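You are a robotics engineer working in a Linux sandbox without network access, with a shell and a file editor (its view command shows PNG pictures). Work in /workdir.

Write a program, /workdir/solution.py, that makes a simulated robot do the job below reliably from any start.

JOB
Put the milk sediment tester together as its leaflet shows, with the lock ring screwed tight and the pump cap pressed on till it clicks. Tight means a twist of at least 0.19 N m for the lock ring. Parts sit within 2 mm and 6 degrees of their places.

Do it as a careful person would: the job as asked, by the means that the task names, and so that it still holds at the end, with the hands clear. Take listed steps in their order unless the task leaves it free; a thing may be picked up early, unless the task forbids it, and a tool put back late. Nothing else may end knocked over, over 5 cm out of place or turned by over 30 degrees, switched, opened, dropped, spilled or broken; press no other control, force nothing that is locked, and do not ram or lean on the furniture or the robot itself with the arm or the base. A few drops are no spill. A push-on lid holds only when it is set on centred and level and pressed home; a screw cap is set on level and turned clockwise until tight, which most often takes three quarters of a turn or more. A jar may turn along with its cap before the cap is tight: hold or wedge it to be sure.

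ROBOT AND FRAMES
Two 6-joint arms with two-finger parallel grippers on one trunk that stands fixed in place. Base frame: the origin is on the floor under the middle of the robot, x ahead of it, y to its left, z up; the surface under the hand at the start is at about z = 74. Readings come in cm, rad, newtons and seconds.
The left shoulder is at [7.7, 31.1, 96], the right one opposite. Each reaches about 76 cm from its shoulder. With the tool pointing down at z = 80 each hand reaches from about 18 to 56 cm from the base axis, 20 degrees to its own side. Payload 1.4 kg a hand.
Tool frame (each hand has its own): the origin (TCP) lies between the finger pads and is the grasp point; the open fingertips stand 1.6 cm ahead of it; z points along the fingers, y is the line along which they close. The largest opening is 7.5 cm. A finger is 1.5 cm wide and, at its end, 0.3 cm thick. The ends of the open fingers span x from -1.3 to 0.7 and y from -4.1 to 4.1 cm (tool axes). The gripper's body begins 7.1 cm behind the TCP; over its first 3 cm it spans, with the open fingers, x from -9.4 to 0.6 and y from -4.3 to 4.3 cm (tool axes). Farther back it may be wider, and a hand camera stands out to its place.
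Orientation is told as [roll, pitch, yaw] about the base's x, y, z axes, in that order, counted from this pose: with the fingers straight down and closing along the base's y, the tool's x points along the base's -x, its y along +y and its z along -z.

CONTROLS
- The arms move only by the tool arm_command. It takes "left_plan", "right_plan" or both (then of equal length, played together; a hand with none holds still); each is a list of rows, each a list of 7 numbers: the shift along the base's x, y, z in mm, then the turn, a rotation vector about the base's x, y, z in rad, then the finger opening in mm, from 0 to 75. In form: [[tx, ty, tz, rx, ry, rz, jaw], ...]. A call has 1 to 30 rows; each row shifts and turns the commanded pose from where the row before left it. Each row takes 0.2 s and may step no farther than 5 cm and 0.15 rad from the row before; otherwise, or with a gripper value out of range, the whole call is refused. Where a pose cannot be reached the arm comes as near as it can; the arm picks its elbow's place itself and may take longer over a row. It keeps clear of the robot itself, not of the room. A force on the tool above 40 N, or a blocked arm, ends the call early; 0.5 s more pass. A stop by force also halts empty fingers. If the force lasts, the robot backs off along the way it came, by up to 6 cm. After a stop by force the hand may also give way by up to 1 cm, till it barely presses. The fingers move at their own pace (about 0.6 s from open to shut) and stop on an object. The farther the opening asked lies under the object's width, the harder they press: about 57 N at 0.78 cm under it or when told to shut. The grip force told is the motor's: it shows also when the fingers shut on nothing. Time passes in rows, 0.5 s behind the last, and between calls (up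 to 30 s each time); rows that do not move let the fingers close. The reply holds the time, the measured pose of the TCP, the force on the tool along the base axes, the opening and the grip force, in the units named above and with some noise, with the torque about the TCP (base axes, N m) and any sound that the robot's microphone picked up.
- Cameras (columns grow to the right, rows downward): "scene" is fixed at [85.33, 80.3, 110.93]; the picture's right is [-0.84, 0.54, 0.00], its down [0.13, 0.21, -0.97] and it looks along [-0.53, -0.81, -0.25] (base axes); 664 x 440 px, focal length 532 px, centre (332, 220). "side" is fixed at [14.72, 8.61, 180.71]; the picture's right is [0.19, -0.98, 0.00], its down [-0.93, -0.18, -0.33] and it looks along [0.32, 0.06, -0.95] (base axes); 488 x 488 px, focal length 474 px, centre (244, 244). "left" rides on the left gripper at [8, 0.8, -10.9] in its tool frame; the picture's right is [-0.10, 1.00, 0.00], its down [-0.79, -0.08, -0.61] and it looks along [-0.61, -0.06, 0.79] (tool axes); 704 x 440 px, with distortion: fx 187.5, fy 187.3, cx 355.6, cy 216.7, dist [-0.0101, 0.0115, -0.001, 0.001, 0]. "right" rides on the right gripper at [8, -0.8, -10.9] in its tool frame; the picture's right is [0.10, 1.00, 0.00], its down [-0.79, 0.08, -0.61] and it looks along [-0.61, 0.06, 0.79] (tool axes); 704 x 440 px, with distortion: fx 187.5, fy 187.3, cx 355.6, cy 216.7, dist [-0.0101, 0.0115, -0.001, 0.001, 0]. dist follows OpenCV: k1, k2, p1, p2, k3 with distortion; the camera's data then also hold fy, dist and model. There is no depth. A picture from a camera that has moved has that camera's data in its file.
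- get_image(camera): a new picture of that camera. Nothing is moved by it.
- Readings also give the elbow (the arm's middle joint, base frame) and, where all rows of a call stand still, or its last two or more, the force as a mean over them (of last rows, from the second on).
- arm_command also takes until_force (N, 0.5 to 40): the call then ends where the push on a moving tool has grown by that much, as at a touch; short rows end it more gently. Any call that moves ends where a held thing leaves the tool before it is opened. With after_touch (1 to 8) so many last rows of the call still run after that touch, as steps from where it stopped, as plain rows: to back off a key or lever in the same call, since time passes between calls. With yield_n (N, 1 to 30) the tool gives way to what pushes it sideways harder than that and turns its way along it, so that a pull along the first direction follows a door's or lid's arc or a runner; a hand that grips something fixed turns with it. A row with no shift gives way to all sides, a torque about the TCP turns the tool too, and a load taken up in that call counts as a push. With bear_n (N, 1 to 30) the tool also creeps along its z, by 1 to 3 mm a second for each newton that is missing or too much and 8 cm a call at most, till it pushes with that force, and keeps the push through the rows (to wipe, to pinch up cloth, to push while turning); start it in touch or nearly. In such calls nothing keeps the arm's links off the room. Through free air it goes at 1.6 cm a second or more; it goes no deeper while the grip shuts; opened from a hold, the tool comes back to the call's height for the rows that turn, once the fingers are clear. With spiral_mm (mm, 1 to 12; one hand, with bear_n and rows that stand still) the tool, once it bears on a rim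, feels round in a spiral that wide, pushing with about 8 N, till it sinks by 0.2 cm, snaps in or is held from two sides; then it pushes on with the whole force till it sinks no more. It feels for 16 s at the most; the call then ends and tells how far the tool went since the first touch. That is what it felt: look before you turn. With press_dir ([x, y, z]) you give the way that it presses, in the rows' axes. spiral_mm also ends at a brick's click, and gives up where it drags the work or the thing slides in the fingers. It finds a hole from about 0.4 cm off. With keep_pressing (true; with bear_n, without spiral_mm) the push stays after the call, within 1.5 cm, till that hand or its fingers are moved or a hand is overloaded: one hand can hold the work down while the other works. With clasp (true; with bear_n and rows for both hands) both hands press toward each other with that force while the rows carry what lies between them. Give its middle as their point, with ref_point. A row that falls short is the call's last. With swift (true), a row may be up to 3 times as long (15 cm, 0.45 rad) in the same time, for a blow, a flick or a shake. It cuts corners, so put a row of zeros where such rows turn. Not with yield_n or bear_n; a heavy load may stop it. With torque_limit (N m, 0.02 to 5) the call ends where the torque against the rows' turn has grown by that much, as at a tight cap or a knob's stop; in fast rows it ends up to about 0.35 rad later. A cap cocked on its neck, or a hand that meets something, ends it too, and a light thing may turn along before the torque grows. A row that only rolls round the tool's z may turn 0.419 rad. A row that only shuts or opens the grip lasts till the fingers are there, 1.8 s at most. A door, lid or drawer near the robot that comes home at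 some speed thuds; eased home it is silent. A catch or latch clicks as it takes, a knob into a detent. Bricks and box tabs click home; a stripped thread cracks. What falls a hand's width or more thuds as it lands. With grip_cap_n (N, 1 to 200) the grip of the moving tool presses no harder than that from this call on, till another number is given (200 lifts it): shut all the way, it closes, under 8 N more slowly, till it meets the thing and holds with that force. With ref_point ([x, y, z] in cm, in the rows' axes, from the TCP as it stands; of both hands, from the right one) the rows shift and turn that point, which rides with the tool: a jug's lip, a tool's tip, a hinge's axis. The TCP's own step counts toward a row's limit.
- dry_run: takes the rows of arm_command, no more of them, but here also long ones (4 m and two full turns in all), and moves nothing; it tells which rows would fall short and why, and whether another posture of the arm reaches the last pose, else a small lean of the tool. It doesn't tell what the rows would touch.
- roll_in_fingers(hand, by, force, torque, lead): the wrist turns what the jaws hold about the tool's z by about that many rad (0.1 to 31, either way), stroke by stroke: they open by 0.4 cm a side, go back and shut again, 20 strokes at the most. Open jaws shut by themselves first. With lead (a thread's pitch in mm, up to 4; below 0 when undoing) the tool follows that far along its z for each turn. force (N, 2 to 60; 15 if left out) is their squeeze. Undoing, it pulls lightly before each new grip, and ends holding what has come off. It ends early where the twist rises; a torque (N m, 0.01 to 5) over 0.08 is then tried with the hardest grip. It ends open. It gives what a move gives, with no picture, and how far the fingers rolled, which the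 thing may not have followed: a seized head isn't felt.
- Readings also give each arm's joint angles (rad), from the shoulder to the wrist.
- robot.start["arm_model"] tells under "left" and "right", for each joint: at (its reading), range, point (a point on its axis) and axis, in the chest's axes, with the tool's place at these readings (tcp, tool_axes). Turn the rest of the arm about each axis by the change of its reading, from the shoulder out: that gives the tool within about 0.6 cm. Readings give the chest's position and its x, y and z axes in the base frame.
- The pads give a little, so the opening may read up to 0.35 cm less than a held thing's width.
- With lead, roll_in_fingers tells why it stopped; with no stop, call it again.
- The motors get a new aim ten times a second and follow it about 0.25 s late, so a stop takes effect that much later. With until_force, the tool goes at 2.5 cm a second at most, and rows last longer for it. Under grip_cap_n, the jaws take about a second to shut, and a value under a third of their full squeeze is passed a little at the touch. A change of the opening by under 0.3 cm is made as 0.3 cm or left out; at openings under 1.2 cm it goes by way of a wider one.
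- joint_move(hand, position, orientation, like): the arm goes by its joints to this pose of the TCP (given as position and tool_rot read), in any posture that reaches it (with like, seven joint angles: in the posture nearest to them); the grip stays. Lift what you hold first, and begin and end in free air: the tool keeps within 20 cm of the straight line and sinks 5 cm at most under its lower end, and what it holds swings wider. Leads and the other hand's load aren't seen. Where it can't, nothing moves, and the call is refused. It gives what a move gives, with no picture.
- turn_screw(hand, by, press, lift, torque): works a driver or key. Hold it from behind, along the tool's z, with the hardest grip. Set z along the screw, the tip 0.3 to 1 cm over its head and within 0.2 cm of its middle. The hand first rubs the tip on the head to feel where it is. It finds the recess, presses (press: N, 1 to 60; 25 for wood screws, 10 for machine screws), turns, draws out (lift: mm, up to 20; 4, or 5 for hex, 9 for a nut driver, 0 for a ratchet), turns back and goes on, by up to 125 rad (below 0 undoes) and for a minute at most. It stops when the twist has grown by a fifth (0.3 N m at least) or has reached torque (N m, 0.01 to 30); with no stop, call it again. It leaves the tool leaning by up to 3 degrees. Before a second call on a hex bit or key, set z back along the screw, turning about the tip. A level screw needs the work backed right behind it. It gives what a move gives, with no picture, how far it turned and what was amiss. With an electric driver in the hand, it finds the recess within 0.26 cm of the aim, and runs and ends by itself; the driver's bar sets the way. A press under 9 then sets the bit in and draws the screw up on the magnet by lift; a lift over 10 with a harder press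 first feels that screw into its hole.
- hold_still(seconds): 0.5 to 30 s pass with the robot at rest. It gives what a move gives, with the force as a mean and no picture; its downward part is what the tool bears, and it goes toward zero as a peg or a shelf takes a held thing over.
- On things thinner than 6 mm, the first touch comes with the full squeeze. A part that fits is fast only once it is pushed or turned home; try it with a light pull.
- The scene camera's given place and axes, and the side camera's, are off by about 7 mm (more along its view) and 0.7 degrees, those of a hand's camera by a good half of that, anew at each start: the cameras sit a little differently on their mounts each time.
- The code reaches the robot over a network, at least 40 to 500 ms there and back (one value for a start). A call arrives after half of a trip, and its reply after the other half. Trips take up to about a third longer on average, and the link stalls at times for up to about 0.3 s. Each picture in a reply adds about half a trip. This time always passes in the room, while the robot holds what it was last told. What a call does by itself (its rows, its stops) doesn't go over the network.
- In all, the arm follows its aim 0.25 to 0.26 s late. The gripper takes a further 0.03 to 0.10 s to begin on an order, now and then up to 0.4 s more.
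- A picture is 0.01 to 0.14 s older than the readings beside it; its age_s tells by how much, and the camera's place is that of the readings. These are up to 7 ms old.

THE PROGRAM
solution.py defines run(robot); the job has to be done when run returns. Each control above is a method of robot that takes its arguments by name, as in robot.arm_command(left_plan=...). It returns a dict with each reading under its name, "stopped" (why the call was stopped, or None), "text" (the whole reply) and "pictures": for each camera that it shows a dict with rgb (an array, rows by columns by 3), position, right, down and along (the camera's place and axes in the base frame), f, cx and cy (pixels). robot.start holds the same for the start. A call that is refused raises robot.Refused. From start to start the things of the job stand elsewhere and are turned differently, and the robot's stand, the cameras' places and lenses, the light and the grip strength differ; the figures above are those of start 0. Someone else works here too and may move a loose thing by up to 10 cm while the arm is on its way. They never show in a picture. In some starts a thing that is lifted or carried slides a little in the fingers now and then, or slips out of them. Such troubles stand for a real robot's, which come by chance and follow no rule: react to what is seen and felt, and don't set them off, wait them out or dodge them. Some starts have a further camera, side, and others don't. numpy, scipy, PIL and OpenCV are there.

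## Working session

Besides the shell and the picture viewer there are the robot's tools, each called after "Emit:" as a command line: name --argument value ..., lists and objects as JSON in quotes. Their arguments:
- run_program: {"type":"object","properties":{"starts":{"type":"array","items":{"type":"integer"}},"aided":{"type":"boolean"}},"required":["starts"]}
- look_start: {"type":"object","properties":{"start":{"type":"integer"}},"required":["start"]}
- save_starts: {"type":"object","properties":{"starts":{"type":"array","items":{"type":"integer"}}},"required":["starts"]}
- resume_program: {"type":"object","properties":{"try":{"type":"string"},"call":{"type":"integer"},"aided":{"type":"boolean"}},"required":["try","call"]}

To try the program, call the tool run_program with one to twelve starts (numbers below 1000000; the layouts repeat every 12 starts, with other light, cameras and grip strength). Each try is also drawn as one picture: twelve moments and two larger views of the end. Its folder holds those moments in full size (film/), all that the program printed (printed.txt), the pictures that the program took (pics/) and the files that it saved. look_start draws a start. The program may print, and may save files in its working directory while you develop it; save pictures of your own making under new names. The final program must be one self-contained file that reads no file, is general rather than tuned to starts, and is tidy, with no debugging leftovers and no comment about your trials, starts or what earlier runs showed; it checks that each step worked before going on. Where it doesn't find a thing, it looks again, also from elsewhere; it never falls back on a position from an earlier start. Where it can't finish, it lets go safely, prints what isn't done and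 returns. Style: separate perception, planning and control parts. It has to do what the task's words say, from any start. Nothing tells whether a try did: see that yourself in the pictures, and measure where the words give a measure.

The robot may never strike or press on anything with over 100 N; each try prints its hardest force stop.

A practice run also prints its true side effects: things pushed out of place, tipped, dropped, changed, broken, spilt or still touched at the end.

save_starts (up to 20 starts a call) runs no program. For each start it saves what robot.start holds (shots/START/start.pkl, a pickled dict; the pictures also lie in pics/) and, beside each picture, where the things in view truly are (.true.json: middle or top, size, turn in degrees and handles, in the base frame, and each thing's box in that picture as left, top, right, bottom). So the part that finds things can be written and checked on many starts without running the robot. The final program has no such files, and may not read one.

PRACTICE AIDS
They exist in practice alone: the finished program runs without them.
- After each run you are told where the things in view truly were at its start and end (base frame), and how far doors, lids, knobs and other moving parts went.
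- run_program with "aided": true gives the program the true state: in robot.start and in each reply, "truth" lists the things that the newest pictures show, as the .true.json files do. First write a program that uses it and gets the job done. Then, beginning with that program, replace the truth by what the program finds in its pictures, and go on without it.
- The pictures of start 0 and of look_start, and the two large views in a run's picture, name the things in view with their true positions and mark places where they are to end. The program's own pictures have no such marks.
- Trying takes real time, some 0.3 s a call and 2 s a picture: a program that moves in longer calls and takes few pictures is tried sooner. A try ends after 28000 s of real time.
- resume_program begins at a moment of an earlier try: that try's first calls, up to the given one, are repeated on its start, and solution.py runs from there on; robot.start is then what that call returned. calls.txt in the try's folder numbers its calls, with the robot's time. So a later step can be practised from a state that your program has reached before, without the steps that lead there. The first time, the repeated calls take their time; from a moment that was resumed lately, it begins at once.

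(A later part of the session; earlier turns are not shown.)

```bash
cd /workdir; cat src/e_find.py src/e_state.py
```

```text
# ======================================================================================
# Perception: finding the foot and the parts
# ======================================================================================

class Colour:
    """A colour as logarithms of red/green, blue/green and brightness, each relative to the bench's."""

    def __init__(self, usual, spread):
        self.usual, self.spread = np.array(usual), np.array(spread)

    def likeness(self, view, X, shaded=False):
        rgb = (view.sample(view.project(X), method=cv2.INTER_LINEAR) + 1) / view.bench_colour
        found = np.log(np.stack([rgb[..., 0] / rgb[..., 1], rgb[..., 2] / rgb[..., 1], rgb.mean(-1)], -1))
        miss = (found - self.usual) / self.spread
        if shaded:
            miss = 0.6 * np.dstack([miss[..., 0], miss[..., 1], miss[..., 2].clip(min=0)])[0]
        return np.exp(-0.125 * (miss ** 2).sum(-1) ** 2)

    def votes(self, views, X, scene=(), shaded=False):
        """How alike the views that see each point find it, from 0 to 1."""
        seen = np.array([view.sees(X, scene) for view in views])
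        return (np.array([self.likeness(view, X, shaded) for view in views]) * seen).sum(0) / (seen.sum(0) + 0.5)


TEAL = Colour((-0.42, 0.14, -0.55), (0.2, 0.08, 0.5))
WHITE = Colour((0.17, 0.09, 0.45), (0.06, 0.05, 0.24))
GLASSY = Colour((0.15, 0.09, 0.3), (0.06, 0.05, 0.3))
CREAM = Colour((0.2, -0.02, 0.53), (0.06, 0.045, 0.18))
BLUE = Colour((-0.45, 0.92, -0.7), (0.45, 0.35, 0.7))
BRASS = Colour((0.32, -1.25, -0.6), (0.17, 0.55, 0.9))
RED = Colour((1.15, -0.1, -0.5), (0.3, 0.2, 0.6))


def spread_axes(tilts, count):
    """Directions at these tilts from upright, count of them for each."""
    tilt, heading = combinations(deg(tilts), np.arange(count) * 2 * np.pi / count)
    return level(heading) * np.sin(tilt)[:, None] + np.outer(np.cos(tilt), UP)


class Part(Body):
    """A loose part of the tester; its pose is None while it is not known."""

    def __init__(self, name, shape, seat, grip, gates, colour, core, clarity, usual_axes=(UP,)):
        super().__init__(shape, None)
        self.name, self.grip, self.gates, self.colour, self.usual_axes = name, grip, gates, colour, usual_axes
        self.seat = seat  # how high over the bench its foot is in the finished tester
        self.core = core  # (r, z) of the circle on which its colour shows best
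        self.clarity = clarity  # the agreement that its edges usually reach
        self.probes = core[0] * level(np.arange(12) * np.pi / 6) + core[1] * UP
        self.symmetric = shape in (SIEVE, SEAL, PAD)
        self.in_hand = None  # its pose in the tool's frame, while it is held
        self.doubt = 0.6  # how far off that may be
        self.last_seen = None  # where to begin a search for it
        self.to_fasten = shape in (LOCK, CAP)

    @property
    def middle(self):
        return self.pose.apply(UP * self.shape.height / 2)

    def pinch(self, in_hand):
        """At this pose in the tool's frame: the middle of the stretch of its axis between the fingers, or None."""
        X = in_hand.apply(np.outer(np.linspace(0, self.shape.height, 30), UP))
        beyond = (X @ Gripper.GRASP[:, :3].T - Gripper.GRASP[:, 3]).max(1).clip(min=0)
        return X[beyond < beyond.min() + 0.05].mean(0) if beyond.min() < min(0.4, 0.2 + 0.25 * self.shape.height) else None

    def posed(self, core_middle, axis):
        return Body(self.shape, Pose(core_middle - self.core[1] * axis, rot_between(UP, axis)))

    def merits(self, views, bodies, scene, shaded=False):
        """How well the pictures bear out that the part is each of the bodies: about 1 if so, under 0.5 if not.

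        Edges that the things around account for are no evidence.
        """
        near = [thing for thing in scene if min(thing.gap(body.pose.p) for body in bodies) < self.shape.height + 5]
        rivals = [[Outline(view, thing, scene) for thing in near] for view in views]
        merits = []
        for body in bodies:
            score, count = 0.0, 5.0
            for view, others in zip(views, rivals):
                outline = Outline(view, body, scene, 3.0)
                count += 0.25 * outline.weight.sum()
                for other in others:
                    outline.cede(other)
                support, weight = outline.support()
                score, count = score + support[0], count + 0.75 * weight
            colour = self.colour.votes(views, body.pose.apply(self.probes), scene, shaded).mean()
            merits.append(score / count / self.clarity * (1 if self.shape is SIEVE else min(0.3 + 2.5 * colour, 1)))  # the sieve mirrors the room
        return merits

    def merit(self, views, scene):
        return self.merits(views, [self], scene, shaded=True)[0]

    def matches(self, views, poses, shifts, scene, freedom, shaded=True, count=4):
        """Slide and fit the part from each of the poses; gives (merit, pose) for the most promising outcomes."""
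        peaks = []
        for pose in poses:
            score = agreement(views, Body(self.shape, pose), scene, shifts)[0]
            for _ in range(3):
                k = score.argmax()
                peaks.append((score[k], Body(self.shape, pose.shifted(shifts[k]))))
                score[norm(shifts - shifts[k], axis=1) < 0.55] = -1
        bodies = [body for _, body in sorted(peaks, key=first, reverse=True)[:count]]
        for body in bodies:
            fit(views, [body], [body.believe(*freedom)], (3, 2, 1.5), scene)
        return list(zip(self.merits(views, bodies, scene, shaded), (body.pose for body in bodies))) if bodies else []


def parts_in_order():
    """The parts in the order in which the leaflet has them fitted."""
    return [
        Part("drain insert", INSERT, 5.8, Grip(4.48, 8, 0.55, 1.35, 30, 0.3), [Gate(FOOT, NECK_TOP, 1.05)], WHITE, (1.6, 1.8), 0.57),
        Part("sieve disc", SIEVE, 7.7, Grip(3.46, 6, 0.3, 0.52, 30), [Gate(INSERT, 2.3, 0.28)], WHITE, (1, 0.6), 0.6),
        Part("seal ring", SEAL, 8.1, Grip(4.48, 3, 0.55, 0.4, 30), [Gate(SIEVE, 1.0, 0.48)], BLUE, (2.03, 0.7), 0.68),
        Part("filter pad", PAD, 8.7, Grip(3.33, 2.5, 0.17, 0.25, 15), [Gate(SEAL, 1.4, 0.0)], CREAM, (1, 0.25), 0.75),
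        Part("tester barrel", BARREL, 9.1, Grip(3.7, 10, 0.9, 6, 45, 7), [Gate(SEAL, 1.4, 0.27, 0.1)], GLASSY, (1.8, 0.5), 0.32),
        Part("lock ring", LOCK, 6.05, Grip(5.7, 20, 0.9, 2.9, 57, 2.9),
             [Gate(BARREL, 10, 1.5, 0.2), Gate(BARREL, 10, 1.5, 0.08, 4), Gate(BARREL, 0.8, 1, 0.1), Gate(FOOT, NECK_TOP, 0.35)],
             BRASS, (2.5, 2.5), 0.68),
        Part("pump cap", CAP, 18.0, Grip(4.8, 15, 0.9, 0, 60, 6.0), [Gate(BARREL, 10, 0.95, 0.08)], RED, (1.5, 5.39), 0.62, spread_axes([90], 24)),
    ]


def lowest(body):
    """The height of a turned body's lowest point."""
    rims = np.array([(r, z) for r, *ends in body.shape.drums for z in ends])
    rise = body.pose.axis[2]
    heights = rims[:, 1] * rise - rims[:, 0] * np.sqrt(max(1 - rise ** 2, 0))
    if body.shape.ball:
        heights = np.append(heights, body.shape.ball[1] * rise - np.interp(rise ** 2, (0, 1), body.shape.ball[::2]))
    return body.pose.p[2] + heights.min()


def surface_points(shape):
    round_it = level(np.arange(10) * np.pi / 5)
    rings = [r * round_it + UP * z for r, z0, z1 in shape.drums for z in np.linspace(z0, z1, 2 + int((z1 - z0) / 2))]
    if shape.ball:
        rings.append(UP * shape.ball[1] + np.array(shape.ball)[[0, 0, 2]] * spread_axes([20, 55, 90], 8))
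    return np.vstack(rings)


def colour_spots(views, colour, radius, area, heights, scene, count):
    """The likeliest middles of a circle of this colour. area: (pose, half sizes) of a level rectangle."""
    step, (frame, half) = 0.3, area
    ticks = [np.arange(-h, h + step, step) for h in half]
    flat = frame.apply(np.array(combinations(*ticks, [0.0])).T) * (1, 1, 0)
    seen = np.array([view.sees(flat + UP * np.mean(heights)) for view in views])
    r = step * np.hypot(*np.meshgrid(*[np.arange(-18, 19)] * 2))
    circle, round_it = (np.exp(-0.5 * ((r - at) / 0.3) ** 2) for at in (radius, radius + 1.7))
    spots = []
    for z in heights:
        X = flat + UP * z
        votes = (np.array([colour.likeness(view, X) for view in views]) * seen).sum(0) / (seen.sum(0) + 1)
        merit = cv2.filter2D((votes ** 2).reshape(len(ticks[0]), -1), -1, circle / circle.sum() - 1.5 * round_it / round_it.sum())
        peaks = np.flatnonzero((merit >= cv2.dilate(merit, np.ones((5, 5)))) & (merit > 0.003))
        spots += [(merit.flat[k], X[k]) for k in peaks]
    chosen = []
    for _, spot in sorted(spots, key=first, reverse=True):
        if len(chosen) < count and all(norm(spot - other) > 1.8 for other in chosen) and all(b.gap(spot) > 0.1 for b in scene):
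            chosen.append(spot)
    return chosen


def best_views(views, point, scene, count):
    """The views that show the surroundings of a point largest and clearest."""
    X = point + lattice(1.5, 1.5)
    worth = np.array([view.sees(X, scene).mean() ** 2 / norm(view.pose.p - point) for view in views])
    return [views[k] for k in np.argsort(-worth)[:count] if worth[k] > 0]


def slide_to_best(views, bodies, shifts, scene=()):
    """Move each body by the shift at which the pictures agree most with it; gives the best bodies first."""
    scores = []
    for body in bodies:
        score = agreement(views, body, scene, shifts)[0]
        body.pose = body.pose.shifted(shifts[score.argmax()])
        scores.append(score.max())
    return [bodies[k] for k in np.argsort(scores)[::-1]]


def find_foot(views):
    """The tester's foot and its tray, or None."""
    flat = np.eye(3)[:2]
    for spot in colour_spots(views, TEAL, 3.2, (Pose((52, 0, 0)), (26, 40)), [BENCH + 3.5], (), 4):
        near = best_views(views, spot, (), 8)
        turns = heading_of(spot) + deg(np.arange(-90, 90, 5))
        guesses = [Body(FOOT, Pose((*spot[:2], BENCH), axis_rot(2, turn))) for turn in turns]
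        guesses = slide_to_best(near, guesses, lattice(2.1, 0.3, flat))[:3]
        for foot in guesses:
            fit(near, [foot], [foot.believe(1, (0.01, 0.01, 0.1))], (4, 3, 2))
        foot = max(guesses, key=lambda guess: agreement(near, guess)[0])
        if agreement(near, foot)[0] > 0.4:
            sides = [Body(TRAY, foot.pose @ Pose(R=axis_rot(2, turn)) @ TRAY_BESIDE_FOOT) for turn in (0, np.pi)]
            tray = slide_to_best(views, sides, lattice(2.1, 0.3, flat), [foot])[0]
            fit(views, [tray], [tray.believe(1, (0.01, 0.01, 0.1))], (3, 2), [foot])
            foot.pose = foot.pose @ Pose(R=axis_rot(2, np.pi * sides.index(tray)))
            return foot, tray
    return None


def find_leaflet(points, foot):
    """The board that leans behind the foot, from spots on its print, with the space behind it. Or None."""
    P = foot.pose.local(points)
    P = P[(P[:, 0] > 6) & (P[:, 0] < 45) & (np.abs(P[:, 1]) < 45) & (P[:, 2] > 1) & (P[:, 2] < 32)]
    turns, leans = combinations(deg(np.arange(-30, 31, 1.5)), deg(np.arange(0, 50, 1.5)))
    axes = axis_rot(2, turns) @ axis_rot(1, leans)
    counts = np.array([np.convolve(np.histogram(P @ R[:, 0], 250, (0, 50))[0], np.ones(3), "same") for R in axes])
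    k, depth = np.unravel_index(counts.argmax(), counts.shape)
    on = P @ axes[k]
    on = on[np.abs(on[:, 0] - 0.2 * (depth + 0.5)) < 0.5]
    if len(on) < 30:
        return None
    left, right = np.percentile(on[:, 1], (2, 98))
    depth = np.median(on[:, 0])
    board = Block((8, max(right - left + 6, 2 * LEAFLET_WIDTH - (right - left) - 6), 32), 0.1, 0)
    return Body(board, foot.pose @ Pose(R=axes[k]) @ Pose((depth + 4, (left + right) / 2, depth * np.tan(leans[k]) - 1)))


def hover(body, scene):
    """How far a body's lowest point is over the nearest flat top that lies under it: the bench's, the tray's or the foot's."""
    under = (body.pose.apply(surface_points(body.shape)) + body.pose.apply(UP * body.shape.height / 2)) / 2 * (1, 1, 0)
    tops = [z for thing in scene for z in FLAT_TOPS.get(thing.shape, ()) if thing.gap(under + UP * (BENCH + z - 0.2)).min() < 0.3]
    return min(lowest(body) - BENCH - np.array([0, *tops]), key=abs)


def plausibility(part, pose, scene):
    """1 for a pose in which the part can be at rest, less for one without support, 0 for one inside something."""
    body = Body(part.shape, pose)
    corners = [r * level(np.arange(10) * np.pi / 5) + z * UP for r, z in part.shape.outline]
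    points = pose.apply(np.vstack([surface_points(part.shape), part.probes, *corners]))
    touched = [thing for thing in scene if thing.gap(points).min() < 0.4]
    tester = [thing for thing in touched if isinstance(thing, Part) and thing.pose.p[2] > BENCH + 5]
    if lowest(body) < BENCH - 0.5 or any(thing.gap(points).min() < -0.4 for thing in touched if thing not in tester):
        return 0
    if tester:
        return float(not any(thing.hides(pose.apply(part.probes), pose.p + 50 * UP).mean() > 0.6 for thing in tester))
    tilt = angle_between(pose.axis, UP)
    steady = min(tilt, np.pi - tilt, abs(tilt - np.pi / 2)) < deg(8)
    support = 1 - np.clip(abs(hover(body, scene)) - 0.15, 0, 0.3) if steady or touched else 0.7
    return max(support, 0.9 * any(isinstance(thing, Part) or thing.shape is FOOT for thing in touched))


def find_part(part, views, area, scene, hints=(), heights=()):
    """Search the area for the part: at rest in its usual attitude, at rest in any, and then anyhow. Gives (merit, pose)."""
    anyhow = np.vstack([UP, spread_axes([15, 30], 12), spread_axes([45, 60, 75, 90], 18)])
    if not part.symmetric:
        anyhow = np.vstack([anyhow, -anyhow[:-18]])
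    usual = -lowest(part.posed(np.zeros(3), part.usual_axes[0]))
    spots = colour_spots(views, part.colour, part.core[0], area, BENCH + np.array([usual, 2.5, *heights]), scene, 10)
    flat = np.eye(3)[:2]
    trials = [*((hint, anyhow, lattice(3.4, 0.2, flat)) for hint in hints if part.symmetric),
              *((spot, part.usual_axes, lattice(1.8, 0.15, flat)) for spot in spots),
              *((spot, anyhow, lattice(1.2, 0.2, flat)) for spot in spots[:2]),
              *((spot, anyhow, lattice(1.05, 0.35)) for spot in (*hints, *spots[:2]))]
    best = 0, None
    for spot, axes, shifts in trials:
        near = best_views(views, spot, scene, 6)
        bodies = [part.posed(spot, axis) for axis in axes if near]
        poses = [body.pose if shifts[:, 2].any() else body.pose.shifted(-hover(body, scene) * UP) for body in bodies]
        found = part.matches(near, poses, shifts, scene, (0.5, 0.1), shaded=False, count=3 + len(poses) // 12)
        best = max([best, *((merit * plausibility(part, pose, scene), pose) for merit, pose in found)], key=first)
        if best[0] > 0.85:
            break
    return best


# ======================================================================================
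# Perception: keeping track of the work place
# ======================================================================================

class WorkPlace:
    """What is known of the bench, kept up to date from the hands' pictures."""
    SURE = 0.75  # the merit from which a part counts as found

    def __init__(self):
        self.parts, self.stack = parts_in_order(), []
        self.foot = self.tray = self.leaflet = None

    @property
    def things(self):
        return [self.foot, self.tray, *(part for part in self.parts if part.pose is not None)]

    @property
    def area(self):
        return self.foot.pose @ Pose((-2, 0, 0)), (20, 38)

    @property
    def sieve_post(self):
        return self.tray.pose.apply(2.3 * UP)

    @property
    def next_part(self):
        """The part that is to be fitted or fastened next; None when the tester is complete."""
        return next((part for part in self.parts if part not in self.stack or part.to_fasten), None)

    def others(self, part):
        return [thing for thing in self.things if thing is not part]

    def thing(self, shape):
        return next(thing for thing in self.things if thing.shape is shape)

    def at_turn_of(self, part):
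        """The work place as it will be when all that comes before this part has been fitted."""
        later = copy.copy(self)
        later.stack = [copy.copy(earlier) for earlier in self.parts[:self.parts.index(part)]]
        for earlier in later.stack:
            earlier.pose = self.seat_of(earlier)
        later.parts = later.stack + self.parts[len(later.stack):]
        return later

    def seat_of(self, part):
        return self.foot.pose.shifted(UP * part.seat)

    def middle_of(self, gate):
        """The point to aim at: the middle of the gate, moved within its play toward the tester's axis."""
        middle = self.thing(gate.mate).pose.apply(UP * gate.height)
        inward = (self.foot.pose.p - middle) * (1, 1, 0)
        return middle + unit(inward) * min(0.6 * norm(inward), 0.6 * gate.play)

    def is_caught(self, part):
        """Whether a part lies threaded on the drain tube, which is closed at both ends."""
        offset = self.foot.pose.local(part.middle) - DRAIN
        return norm(offset[:2]) < part.shape.outline[:, 0].min() - 0.2 and offset[2] < 2

    def calibrate(self, views):
        """Learn the arms' errors from what the views share, and find the foot, its tray and the leaflet."""
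        errors = list({id(view.errors): view.errors for view in views}.values())
        matches = [m for m in (Matches(a, b, 0.25) for a, b in itertools.combinations(views, 2)) if len(m) >= 12]
        for _ in range(8):
            solve_step([*views, *errors], [*matches, *views])
        found = find_foot(views)
        if found is None:
            return False
        for body in found:
            body.believe((5, 5, 0.02), (0.001, 0.001, 0.1), pose=Pose((*body.pose.p[:2], BENCH), axis_rot(2, heading_of(body.pose.R[:, 0]))))
        fit(views, found, [*views, *errors, *found], (3, 2, 2, 1.5), factors=[*matches, *views])
        for one in errors:
            one.keep()
        self.foot, self.tray = found
        self.leaflet = find_leaflet(np.vstack([m.points() for m in matches]), self.foot)
        return True

    def register(self, views, free=(), reaches=(3, 2, 1.5), learn=False):
        """Refine the views by the foot and what stands on it, together with the free bodies."""
        errors = [view.errors for view in views if learn]
        fixed = [body for body in (self.foot, self.tray, *self.stack) if body not in free]
        fit(views, [*fixed, *free], [*views, *errors, *free], reaches, self.things, views)
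        for one in errors:
            one.keep()
        for view in views:
            view.errors.note_play(view)

    def locate(self, views, learn=False):
        """Register fresh views, which the arms' readings may have placed some millimetres off."""
        shifts = lattice(0.75, 0.15)
        for view in views:
            scores, counts = zip(*(Outline(view, body, self.things, 3.0).support(shifts) for body in (self.foot, self.tray, *self.stack)))
            view.pose = view.pose.shifted(-shifts[np.argmax(sum(scores) / (sum(counts) + 50) - 0.15 * (shifts ** 2).sum(1))])
        self.register(views, learn=learn)

    def search(self, part, views):
        """Look for a part all over the work place. Gives the best match, which it takes if that is sure."""
        scene = [thing for thing in (*self.others(part), self.leaflet) if thing is not None]
        hints = [] if part.last_seen is None else [part.last_seen]
        heights = [5.2, part.seat + part.core[1]] if hints else []
        if part.shape is SIEVE and all(norm(hint - self.sieve_post) > 1 for hint in hints):
            hints.append(self.sieve_post)
        merit, pose = find_part(part, views, self.area, scene, hints, heights)
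        part.pose = pose if merit > self.SURE else None
        return merit, pose

    def lose(self, part):
        """Note that a part is not where it was thought to be, nor is anything that stood on it."""
        for lost in self.stack[self.stack.index(part):] if part in self.stack else [part]:
            lost.last_seen, lost.pose = lost.middle, None
        self.stack = [member for member in self.stack if member.pose is not None]

    def expect_at_rest(self, part):
        """Take as the prior of a loose part that it lies flat on something, where it nearly does."""
        plumb = np.sign(part.pose.axis[2]) * UP
        flat = angle_between(part.pose.axis, plumb) < deg(9)
        pose = part.pose.turned(rot_between(part.pose.axis, plumb), part.middle) if flat else part.pose
        drop = hover(Body(part.shape, pose), self.things)
        drop = drop if abs(drop) < 0.7 else 0
        return part.believe((0.5, 0.5, 0.03 if drop and flat else 0.1), 0.004 if flat else 0.04, pose=pose.shifted(-drop * UP))

    def track(self, part, views, reach=0.6, learn=False):
        """Follow up a loose part near where it was; tells whether it is there, for all that the views show."""
        before, scene = part.pose, self.others(part)
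        self.locate(views)
        if max(view.sees(part.pose.apply(surface_points(part.shape)), scene).mean() for view in views) < 0.35:
            return True
        shifts = (lattice(reach, 0.15, np.eye(3)[:2]) + lattice(0.3, 0.15, [UP])[:, None]).reshape(-1, 3)
        found = part.matches(views, [part.pose], shifts, scene, (0.3, 0.01))
        part.pose = max(found, key=lambda match: match[0] - 0.1 * norm(match[1].p - before.p))[1]
        if part.symmetric and part.pose.axis[2] < -0.3:
            part.pose = part.pose.turned(rot(np.pi * part.pose.R[:, 0]), part.middle)
        self.register(views, [self.expect_at_rest(part)], learn=learn)
        if part.merit(views, scene) > 0.5:
            return True
        part.pose = before
        return False

    def track_held(self, part, views):
        """Measure a held part and the top of the stack; tells whether it is there. The first view is the holding hand's."""
        scene = self.others(part)
        part.pose = views[0].tool @ part.in_hand
        if part.pinch(part.in_hand) is None:
            return False
        self.locate(views)
        tool, pinch = views[0].tool, part.pinch(part.in_hand)
        expected, pivot = tool @ part.in_hand.shifted(pinch * (0, -1, 0)), tool.apply(pinch)
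        swung = [expected.turned(rot(angle * tool.R[:, 1]), pivot) for angle in deg([0, 4, -4, 9, -9, 17, -17, 28, -28])]
        freedom = (0.12, 0.03 + 0.01 * part.grip.low, 0.12), (0.015, 0.05, 0.015), tool.R

        def worth(match):
            slide, swing = norm(match[1].apply(expected.local(pivot)) - pivot), angle_between(match[1].axis, expected.axis)
            return match[0] - 0.4 * slide / (1 + slide) - 0.3 * swing if part.pinch(tool.inverse @ match[1]) is not None else -1

        found = [(0, expected), *part.matches(views, swung[:5], lattice(part.doubt, 0.15, tool.R.T[::2]), scene, freedom)]
        part.pose = max(found, key=worth)[1]
        if part.merit(views[:1], scene) < 0.6:
            part.pose = max(found + part.matches(views, swung, lattice(1.5, 0.15, tool.R.T[::2]), scene, freedom), key=worth)[1]
        self.register(views, [part.believe(*freedom), *self.stack[-4:]], (2, 1.5))
        in_hand, merit = views[0].tool.inverse @ part.pose, part.merit(views, scene)
        if merit < 0.28 or part.pinch(in_hand) is None:
            return False
        part.in_hand, part.doubt = in_hand, 0.15 if len(views) > 1 else 0.6
        return True

    def add_to_stack(self, part):
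        """Take it that a part sits level on the stack, about where it was measured."""
        offset = (part.pose.p - self.seat_of(part).p) * (1, 1, part.shape in (LOCK, CAP))
        part.pose = self.seat_of(part).shifted(offset)
        self.stack.append(part.believe((0.03, 0.03, 0.01), 0.008 if part.shape is BARREL else 0.002))

    def inspect(self, part, views):
        """Measure a part that was let go on the stack; gives the merit of the best match."""
        scene, part.pose = self.others(part), None
        self.locate(views)
        seat = self.seat_of(part)
        poses = [Pose(seat.p + 0.5 * UP, rot_between(UP, axis)) for axis in (UP, *spread_axes([12], 6))]
        shifts = (lattice(0.3, 0.15, np.eye(3)[:2]) + lattice(0.6, 0.15, [UP])[:, None]).reshape(-1, 3)
        anyhow = max(part.matches(views, poses, shifts, scene, (0.15, 0.05)), key=first)
        seated = part.matches(views, [seat], np.zeros((1, 3)), scene, ((0.08, 0.08, 0.02), 0.01), count=1)[0]
        merit, part.pose = seated if seated[0] > anyhow[0] - 0.08 else anyhow
        self.register(views, [part.believe(0.08, 0.015), *self.stack[-4:]], (2, 1.5))
        return merit if part.pose.p[2] > seat.p[2] - 0.3 else 0

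    def check_stack(self, views):
        """Make sure that the part that was fitted last is still in its place."""
        if self.stack and self.stack[-1].merit(views, self.others(self.stack[-1])) < 0.3:
            name = self.stack[-1].name
            self.lose(self.stack[-1])
            raise Failure(f"the {name} is no longer in its place")

    def fault_of(self, part):
        """What is wrong with the way a part sits on the stack, if anything."""
        offset = part.pose.p - self.seat_of(part).p
        if offset[2] > {LOCK: 0.85, CAP: 0.4}.get(part.shape, 0.15) or angle_between(part.pose.axis, UP) > deg(4.5):
            return "it does not sit properly"
        if norm(offset[:2]) > {PAD: 0.3, BARREL: 0.22, LOCK: 0.22, CAP: 0.35}.get(part.shape, 0.16):
            return "it is off centre"
        return None
```

```bash
cd /workdir; cat src/g_control.py; cat w/hooks.py w/ed.py
```

```text
# ======================================================================================
# Control: the robot's hands
# ======================================================================================

STILL = np.zeros(6)


class Link:
    """The line to the robot. It keeps the latest readings and what has been heard."""

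    def __init__(self, robot):
        self.robot, self.readings, self.sounds = robot, robot.start, []

    def call(self, name, **arguments):
        try:
            reply = getattr(self.robot, name)(**arguments)
        except self.robot.Refused as refusal:
            raise Failure(f"the robot refused {name}: {refusal}") from None
        self.sounds += [line for line in reply["text"].splitlines() if line.startswith("heard")]
        if "left_position" in reply:
            self.readings = reply
        return reply

    def rest(self, seconds=0.5):
        self.call("hold_still", seconds=seconds)

    def tool(self, name):
        roll, pitch, yaw = self.readings[name + "_tool_rot"]
        return Pose(self.readings[name + "_position"], tool_axes(yaw, -pitch, roll))


def paced(arm, curve, speed):
    """Joint angles for the rows of a move along a curve that starts and ends gently; speed is in cm a row."""
    curve = np.vstack([np.linspace(a, b, 6, endpoint=False) for a, b in zip(curve, curve[1:])] + [curve[-1]])
    tools = arm.forward(curve)
    steps = np.array([tools[k + 1].minus(tools[k]) for k in range(len(curve) - 1)])
    effort = np.maximum(norm(steps[:, :3], axis=1) / speed, norm(steps[:, 3:], axis=1) / min(0.11, 0.06 * speed))
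    effort = np.r_[0, np.cumsum(effort + 1e-9)]
    n = int(np.ceil(effort[-1])) + (2 if effort[-1] > 2 else 0)
    pace = np.minimum(np.minimum(np.arange(n) + 1, n - np.arange(n)), 3)
    at = np.r_[0, np.cumsum(pace)] / pace.sum() * effort[-1]
    return np.stack([np.interp(at, effort, joint) for joint in curve.T], 1)


class Hand:
    """One arm with its gripper and camera. Poses are true ones; joints are as the robot reads them."""
    BACKLASH = deg([0.18, 0, 0, 0, 0.2, 0])  # how far a link trails its motor
    SLIM = 1.5  # the opening at which idle fingers are least in the way

    def __init__(self, link, name):
        start = link.readings
        self.link, self.name, self.side = link, name, 1 if name == "left" else -1
        self.arm = Arm(start["arm_model"][name], np.array(start["chest position"]))
        self.first_shot = start["pictures"][name], link.tool(name), self.opening
        self.stated_mount = link.tool(name).inverse @ View(start["pictures"][name]).pose
        self.errors = ArmErrors(self.arm, self.stated_mount)
        self.jaw, self.slack = 7.5, np.zeros(6)
        self.motors, self.heeded = self.arm.inverse(link.tool(name)), start
        self.other = self.load = None
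        self.tried = []  # poses that it has worked from on the present part; another attempt prefers others

    def reading(self, what):
        return np.array(self.link.readings[f"{self.name}_{what}"], float)

    @property
    def opening(self):
        return float(self.reading("opening"))

    def heed(self, tool):
        """Take in a new reading of the tool's pose."""
        motors = self.arm.inverse(tool)
        self.slack = (self.slack + motors - self.motors).clip(-self.BACKLASH, self.BACKLASH)
        self.motors, self.heeded = motors, self.link.readings

    @property
    def joints(self):
        if self.heeded is not self.link.readings:
            self.heed(self.link.tool(self.name))
        return self.motors - self.slack

    @property
    def pose(self):
        return self.errors.tool(self.joints)

    def picture(self):
        picture = self.link.call("get_image", camera=self.name)["pictures"][self.name]
        self.heed(self.link.tool(self.name))
        self.heed(View(picture).pose @ self.stated_mount.inverse)
        return picture

    def view(self, picture=None):
        other = Body(Gripper(self.other.opening), self.other.pose)
        return HandView(picture or self.picture(), self.errors, self.joints, Gripper(self.opening), [other])

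    def calibrate_camera(self):
        self.set_jaw(self.SLIM)
        self.errors.mount = camera_mount([self.first_shot, (self.picture(), self.arm.forward(self.motors), self.opening)])

    def command(self, steps, **options):
        """Shift and turn the commanded pose by these steps. Gives the reason of a stop, if there is one."""
        rows = [[*(10 * step[:3]).tolist(), *step[3:].tolist(), 10 * self.jaw] for step in np.array(steps)]
        for k in range(0, len(rows), 30):
            stopped = self.link.call("arm_command", **{self.name + "_plan": rows[k:k + 30]}, **options)["stopped"]
            if stopped:
                return stopped

    def steps(self, curve, speed):
        poses = self.arm.forward(paced(self.arm, curve, speed))
        return [poses[k + 1].minus(poses[k]) for k in range(len(poses.p) - 1)]

    def run_free(self, steps):
        """Make a move on which nothing should stop the hand, and in which it should keep what it holds."""
        stopped = self.command([*steps, STILL, STILL])
        if self.load is not None and not self.holds(self.load):
            raise Failure("it slipped out of the fingers")
        if stopped:
            raise Failure(f"the {self.name} arm was stopped: {stopped}")

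    def move(self, curve, speed=3.0):
        self.run_free(self.steps(np.vstack([self.joints, curve]), speed))

    def glide(self, goal, speed=1.0):
        """Move the tool to a pose in a straight line."""
        start = self.pose
        step = goal.minus(start)
        shares = np.linspace(0, 1, 2 + int(norm(step[:3]) / 2))[1:]
        self.move([self.errors.readings_for(start.stepped(share * step)) for share in shares], speed)

    def settle(self, goal, tolerance):
        """Correct the command, against the joints' friction and sag, until the readings show the tool at the goal."""
        if norm(goal.p - self.pose.p) > 0.8 or norm(goal.minus(self.pose)[3:]) > 0.05:
            self.glide(goal)
        start, asked, lag = self.pose, STILL, STILL
        for _ in range(10):
            miss = goal.minus(self.pose)
            askew = norm(miss[3:]) > 0.014
            if not askew and (np.abs(miss[:3]) < tolerance).all():
                return
            if norm(lag[:3]) > 1.0:
                break
            step = miss * np.repeat([0.85, askew], 3) / max(1, norm(miss[:3]), 10 * norm(miss[3:]))
            self.run_free([step])
            asked = asked + step
            lag = asked - self.pose.minus(start)
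        self.run_free([-lag / 2] * 2)
        if norm(goal.p - self.pose.p) > 0.5:
            raise Failure("something is in the hand's way")

    def sink(self, point, rim, depth, play):
        """Lower a point of the tool to depth under the middle of a rim, in short steps that keep it in line.

        It gives up gently at whatever is in the way, and takes its weight off that again.
        """
        lag, waits = 0.0, 0
        for _ in range(40):
            offset = self.pose.apply(point) - rim
            if offset[2] < 0.04 - depth or lag > 0.75:
                break
            wait = 0 < offset[2] < 0.3 and norm(offset[:2]) > play and waits < 5
            step = 0 if wait else min(0.13 + 0.25 * abs(offset[2]), 0.6, offset[2] + depth + 0.06) + 0.3 * lag
            self.run_free([np.r_[-0.65 * offset[:2], -step, 0, 0, 0]])
            sunk = (offset + rim - self.pose.apply(point))[2]
            lag, waits = 0 if sunk > 0.1 else lag + step - sunk, waits + wait
        if lag > 0.5:
            self.lift(lag - 0.1)

    def lift(self, height):
        self.run_free([np.r_[UP * height, 0, 0, 0]])

    def await_fingers(self):
        for _ in range(10):
            before = self.opening
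            self.link.rest()
            if abs(self.opening - before) < 0.03:
                break

    def set_jaw(self, opening):
        opening = float(min(opening, 7.5))
        if abs(opening - self.jaw) > 0.01:
            options = {"grip_cap_n": 20} if opening < self.jaw else {}
            self.jaw = opening
            self.command([STILL] * 3, **options)
            self.await_fingers()

    def shut(self, force):
        self.jaw = 0.0
        self.command([STILL] * 5, grip_cap_n=force)
        self.await_fingers()

    def twist(self, axis_point):
        """The torque on the tool about an upright axis through this point, in N m."""
        lever = (self.pose.p - axis_point) / 100
        return (self.reading("ft_torque") + np.cross(lever, self.reading("wrist_force")))[2]

    def holds(self, part):
        return -0.45 < self.opening - part.grip.width < 0.35
# development hooks, executed in the namespace of the solution
import pickle as _pk, io as _io, time as _time, os as _os, traceback as _tb
np.set_printoptions(precision=2,suppress=True,linewidth=200)
_G=globals()
class _P(_pk.Pickler):
    def persistent_id(s,o):
        if isinstance(o,type) and _G.get(o.__name__) is o: return ('g',o.__name__)
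        if id(o) in _CONST: return ('g',_CONST[id(o)])
        if isinstance(o,np.ndarray) and o.ndim==3 and o.shape[0]>300:
            return ('pic',_PICS.get(_sig(o))) if o.dtype==np.uint8 else ('drop',0)
        if o is _S.get('robot') and o is not None: return ('robot',0)
    def reducer_override(s,o):
        if isinstance(o,Gripper): return Gripper,(o.half*2,)
        if isinstance(o,View): return _new,(type(o),),{k:v for k,v in o.__dict__.items() if k not in('image','field','features')}
        if type(o).__name__ in _G and _G[type(o).__name__] is type(o): return _new,(type(o),),o.__dict__
        return NotImplemented
def _new(c): return object.__new__(c)
class _U(_pk.Unpickler):
    def persistent_load(s,p):
        if p[0]=='g': return _G[p[1]]
        if p[0]=='pic': return cv2.imread(p[1])[:,:,::-1].copy() if p[1] else None
        if p[0]=='robot': return _S.get('robot')
_CONST={id(v):k for k,v in list(_G.items()) if isinstance(v,(Turned,Group,Colour)) or k=='_new'}
_PICS={};_S={'truth':{},'calls':0,'n':0}
def _sig(a): return hash(a[::16,::16].tobytes())
def _dumps(o): f=_io.BytesIO();_P(f).dump(o);return f.getvalue()
def _loads(b): return _U(_io.BytesIO(b)).load()
def _log(*a):
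    _print('[%d %.0fs]'%(_S['calls'],_S['A'].link.readings['time']),*a,file=_S.setdefault('log',None) or _S.__setitem__('log',open('log.txt','w')) or _S['log'],flush=True)
import builtins as _bi
_print=_bi.print
def _both(*a): _log(*a);_print('[%d]'%_S['calls'],*a,flush=True)
def _err(part):
    t=_S['truth'].get(part.name)
    if t is None or part.pose is None: return ''
    P=_S['A'].place;s=' est-true %s tilt %.0f/%s'%(np.round((part.middle-t['centre']-_S.get('bias',0))*10,1),np.degrees(angle_between(part.pose.axis,UP)),t.get('tilt'))
    return s
def _wrap(cls,name,after=None,snap=False,before=None):
    f=getattr(cls,name)
    def g(self,*a,**k):
        if before: before(self,*a,**k)
        if snap:
            _S['n']+=1;_pk.dump((_S['n'],name,_dumps((self,a,k)),dict(_S['truth'])),_S['snap']);_S['snap'].flush()
        r=f(self,*a,**k)
        if after: after(r,self,*a,**k)
        return r
    setattr(cls,name,g)
def _install_hooks():
    def call(r,link,name,**k):
        _S['calls']+=1
        for t in r.get('truth') or []: _S['truth'][t['name']]=t
        if name=='get_image':
            c=k['camera'];_os.makedirs('im',exist_ok=True);fn=_os.path.abspath('im/%d_%s.png'%(_S['calls'],c));rgb=r['pictures'][c]['rgb'];cv2.imwrite(fn,rgb[:,:,::-1],[cv2.IMWRITE_PNG_COMPRESSION,1]);_PICS[_sig(rgb)]=fn
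        if r.get('stopped'): _log('STOP',r['stopped'][:90])
        for l in r['text'].splitlines():
            if l.startswith('heard'): _log(l)
        _pk.dump((_S['calls'],name,k,{a:b for a,b in r.items() if a not in('pictures','truth','text')}),_S['rec'])
    _wrap(Link,'call',call)
    def off(P,part): return '%s'%np.round((part.pose.p-P.seat_of(part).p)*10,1)
    _wrap(WorkPlace,'calibrate',lambda r,P,v:_log('#%d calibrate'%_S['n'],r and P.foot.pose.p,P.leaflet is not None),True)
    _wrap(WorkPlace,'search',lambda r,P,p,v,*a:_log('#%d search'%_S['n'],p.name,len(v),'%.2f'%r[0],r[1] and r[1].p,_err(p)),True)
    _wrap(WorkPlace,'track',lambda r,P,p,v,*a,**k:_log('#%d track'%_S['n'],p.name,r,'%.2f'%p.merit(v,P.others(p)),_err(p)),True)
    def held(r,P,p,v):
        t=_S['truth'].get(p.name);tr=''
        if t: tr='true off %s'%np.round((np.array(t['centre'])-UP*(p.shape.height/2+p.seat)-_S['foot'](P))*10,1)
        _log('#%d held'%_S['n'],p.name[:6],'%.2f'%(r and p.merit(v,P.others(p))),'off',off(P,p),'tilt %.1f/%s'%(np.degrees(angle_between(p.pose.axis,UP)),t and t.get('tilt')),tr if len(v)>1 else _err(p),'in hand',p.in_hand and p.in_hand.p)
    _wrap(WorkPlace,'track_held',held,True)
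    _wrap(WorkPlace,'inspect',held if 0 else lambda r,P,p,v:held(r,P,p,v),True)
    def foot(P):
        c=P.foot.pose.p.copy();c[2]=74
        if abs(heading_of(P.foot.pose.R[:,0]))<0.1: c[:2]=np.round(c[:2])
        return c
    _S['foot']=foot
    def tr(part,r):
        if r.hand is None or not np.isfinite(r.cost): return
        g=part.pose@r.hold;_log('PLAN',part.name,'cost %.1f'%r.cost,r.hand.name,'hd %.0f tilt %.0f'%(np.degrees(heading_of(g.R[:,1]))-90,np.degrees(angle_between(g.axis,-UP))),'stage',r.stage and r.stage.p)
    f=_G['plan_transfer']
    def pt(*a): r=f(*a);tr(*r);return r
    _G['plan_transfer']=pt
    _wrap(Hand,'shut',lambda r,h,f:_log('shut',h.name,h.opening,*(['ring %.2f'%(_S['A'].place.parts[5].pose.p[2]-BENCH)] if h.load is None else [])))
    _wrap(WorkPlace,'check_stack',before=lambda P,v:P.stack and _log('top merit %.2f'%P.stack[-1].merit(v,P.others(P.stack[-1]))))
    def ck(A):
        part=A.place.next_part;tag='%s%s'%(part.name.split()[0],'F' if part in A.place.stack else '');_log('==== checkpoint',tag)
        open('ck_%d.pkl'%_S['calls'],'wb').write(_pk.dumps((_dumps(A),_S['calls'],_S['truth'],_PICS)))
    _wrap(Assembler,'advance',before=ck)
    _wrap(Assembler,'wind_up',lambda r,A,h,arc,p,t:_log('wind_up',r,'need %.2f'%t,'got %.2f'%h.twist(p)))
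    if '_extra_hooks' in _G: _extra_hooks()
def _run(robot,resume=None):
    _G['print']=_both;_install_hooks();_S.update(robot=robot,snap=open('snaps.pkl','wb'),rec=open('rec.pkl','wb'));t0=_time.time()
    for t in robot.start.get('truth') or []: _S['truth'][t['name']]=t
    if resume:
        b,_S['calls'],tr,pics=_pk.load(open(resume,'rb'));_PICS.update(pics);_S['truth']={**tr,**_S['truth']};A=_loads(b)
        for h in A.hands: _PICS[_sig(h.first_shot[0]['rgb'])]=[v for v in pics.values() if v.endswith('0_%s.png'%h.name)][0]
        fresh={p.name:p for p in parts_in_order()}
        for p in A.place.parts:
            for k in('grip','gates','clarity','core','probes','colour'): setattr(p,k,getattr(fresh[p.name],k))
            p.__dict__.setdefault('to_fasten',p.shape in(LOCK,CAP))
        for p in A.place.parts: p.__dict__.setdefault('doubt',.6)
        for h in A.hands: h.__dict__.setdefault('tried',[])
        A.__dict__.setdefault('random',np.random.default_rng(0))
        Assembler.survey=lambda s:None
    else:
        _os.makedirs('im',exist_ok=True)
        for c in HANDS:
            fn=_os.path.abspath('im/0_%s.png'%c);rgb=robot.start['pictures'][c]['rgb'];cv2.imwrite(fn,rgb[:,:,::-1]);_PICS[_sig(rgb)]=fn
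        A=Assembler(robot)
    _S['A']=A
    try: A.run()
    except _Done: pass
    except Exception: _tb.print_exc(file=__import__('sys').stdout)
    if _S['truth'] and A.place.foot is not None:
        _both('TRUE off',*['%s %s'%(p.name[:4],np.round((np.array(_S['truth'][p.name]['centre'])-UP*(p.shape.height/2+p.seat)-_S['foot'](A.place))*10).astype(int)) for p in A.place.parts if p.name in _S['truth']])
    _S['rec'].flush();_both('END real %.0fs cpu %.0fs stack %d'%(_time.time()-t0,_time.process_time(),len(A.place.stack)))
class _Done(BaseException): pass
def sub(f,old,new):
    p='/workdir/src/'+f+'.py' if '/' not in f else f;s=open(p).read();assert s.count(old)==1,(f,s.count(old),old[:60]);open(p,'w').write(s.replace(old,new))
def between(f,a,b,new):
    p='/workdir/src/'+f+'.py' if '/' not in f else f;s=open(p).read();assert s.count(a)==1,(a,s.count(a));i=s.index(a);j=s.index(b,i) if b else len(s);open(p,'w').write(s[:i]+new+s[j:])
```

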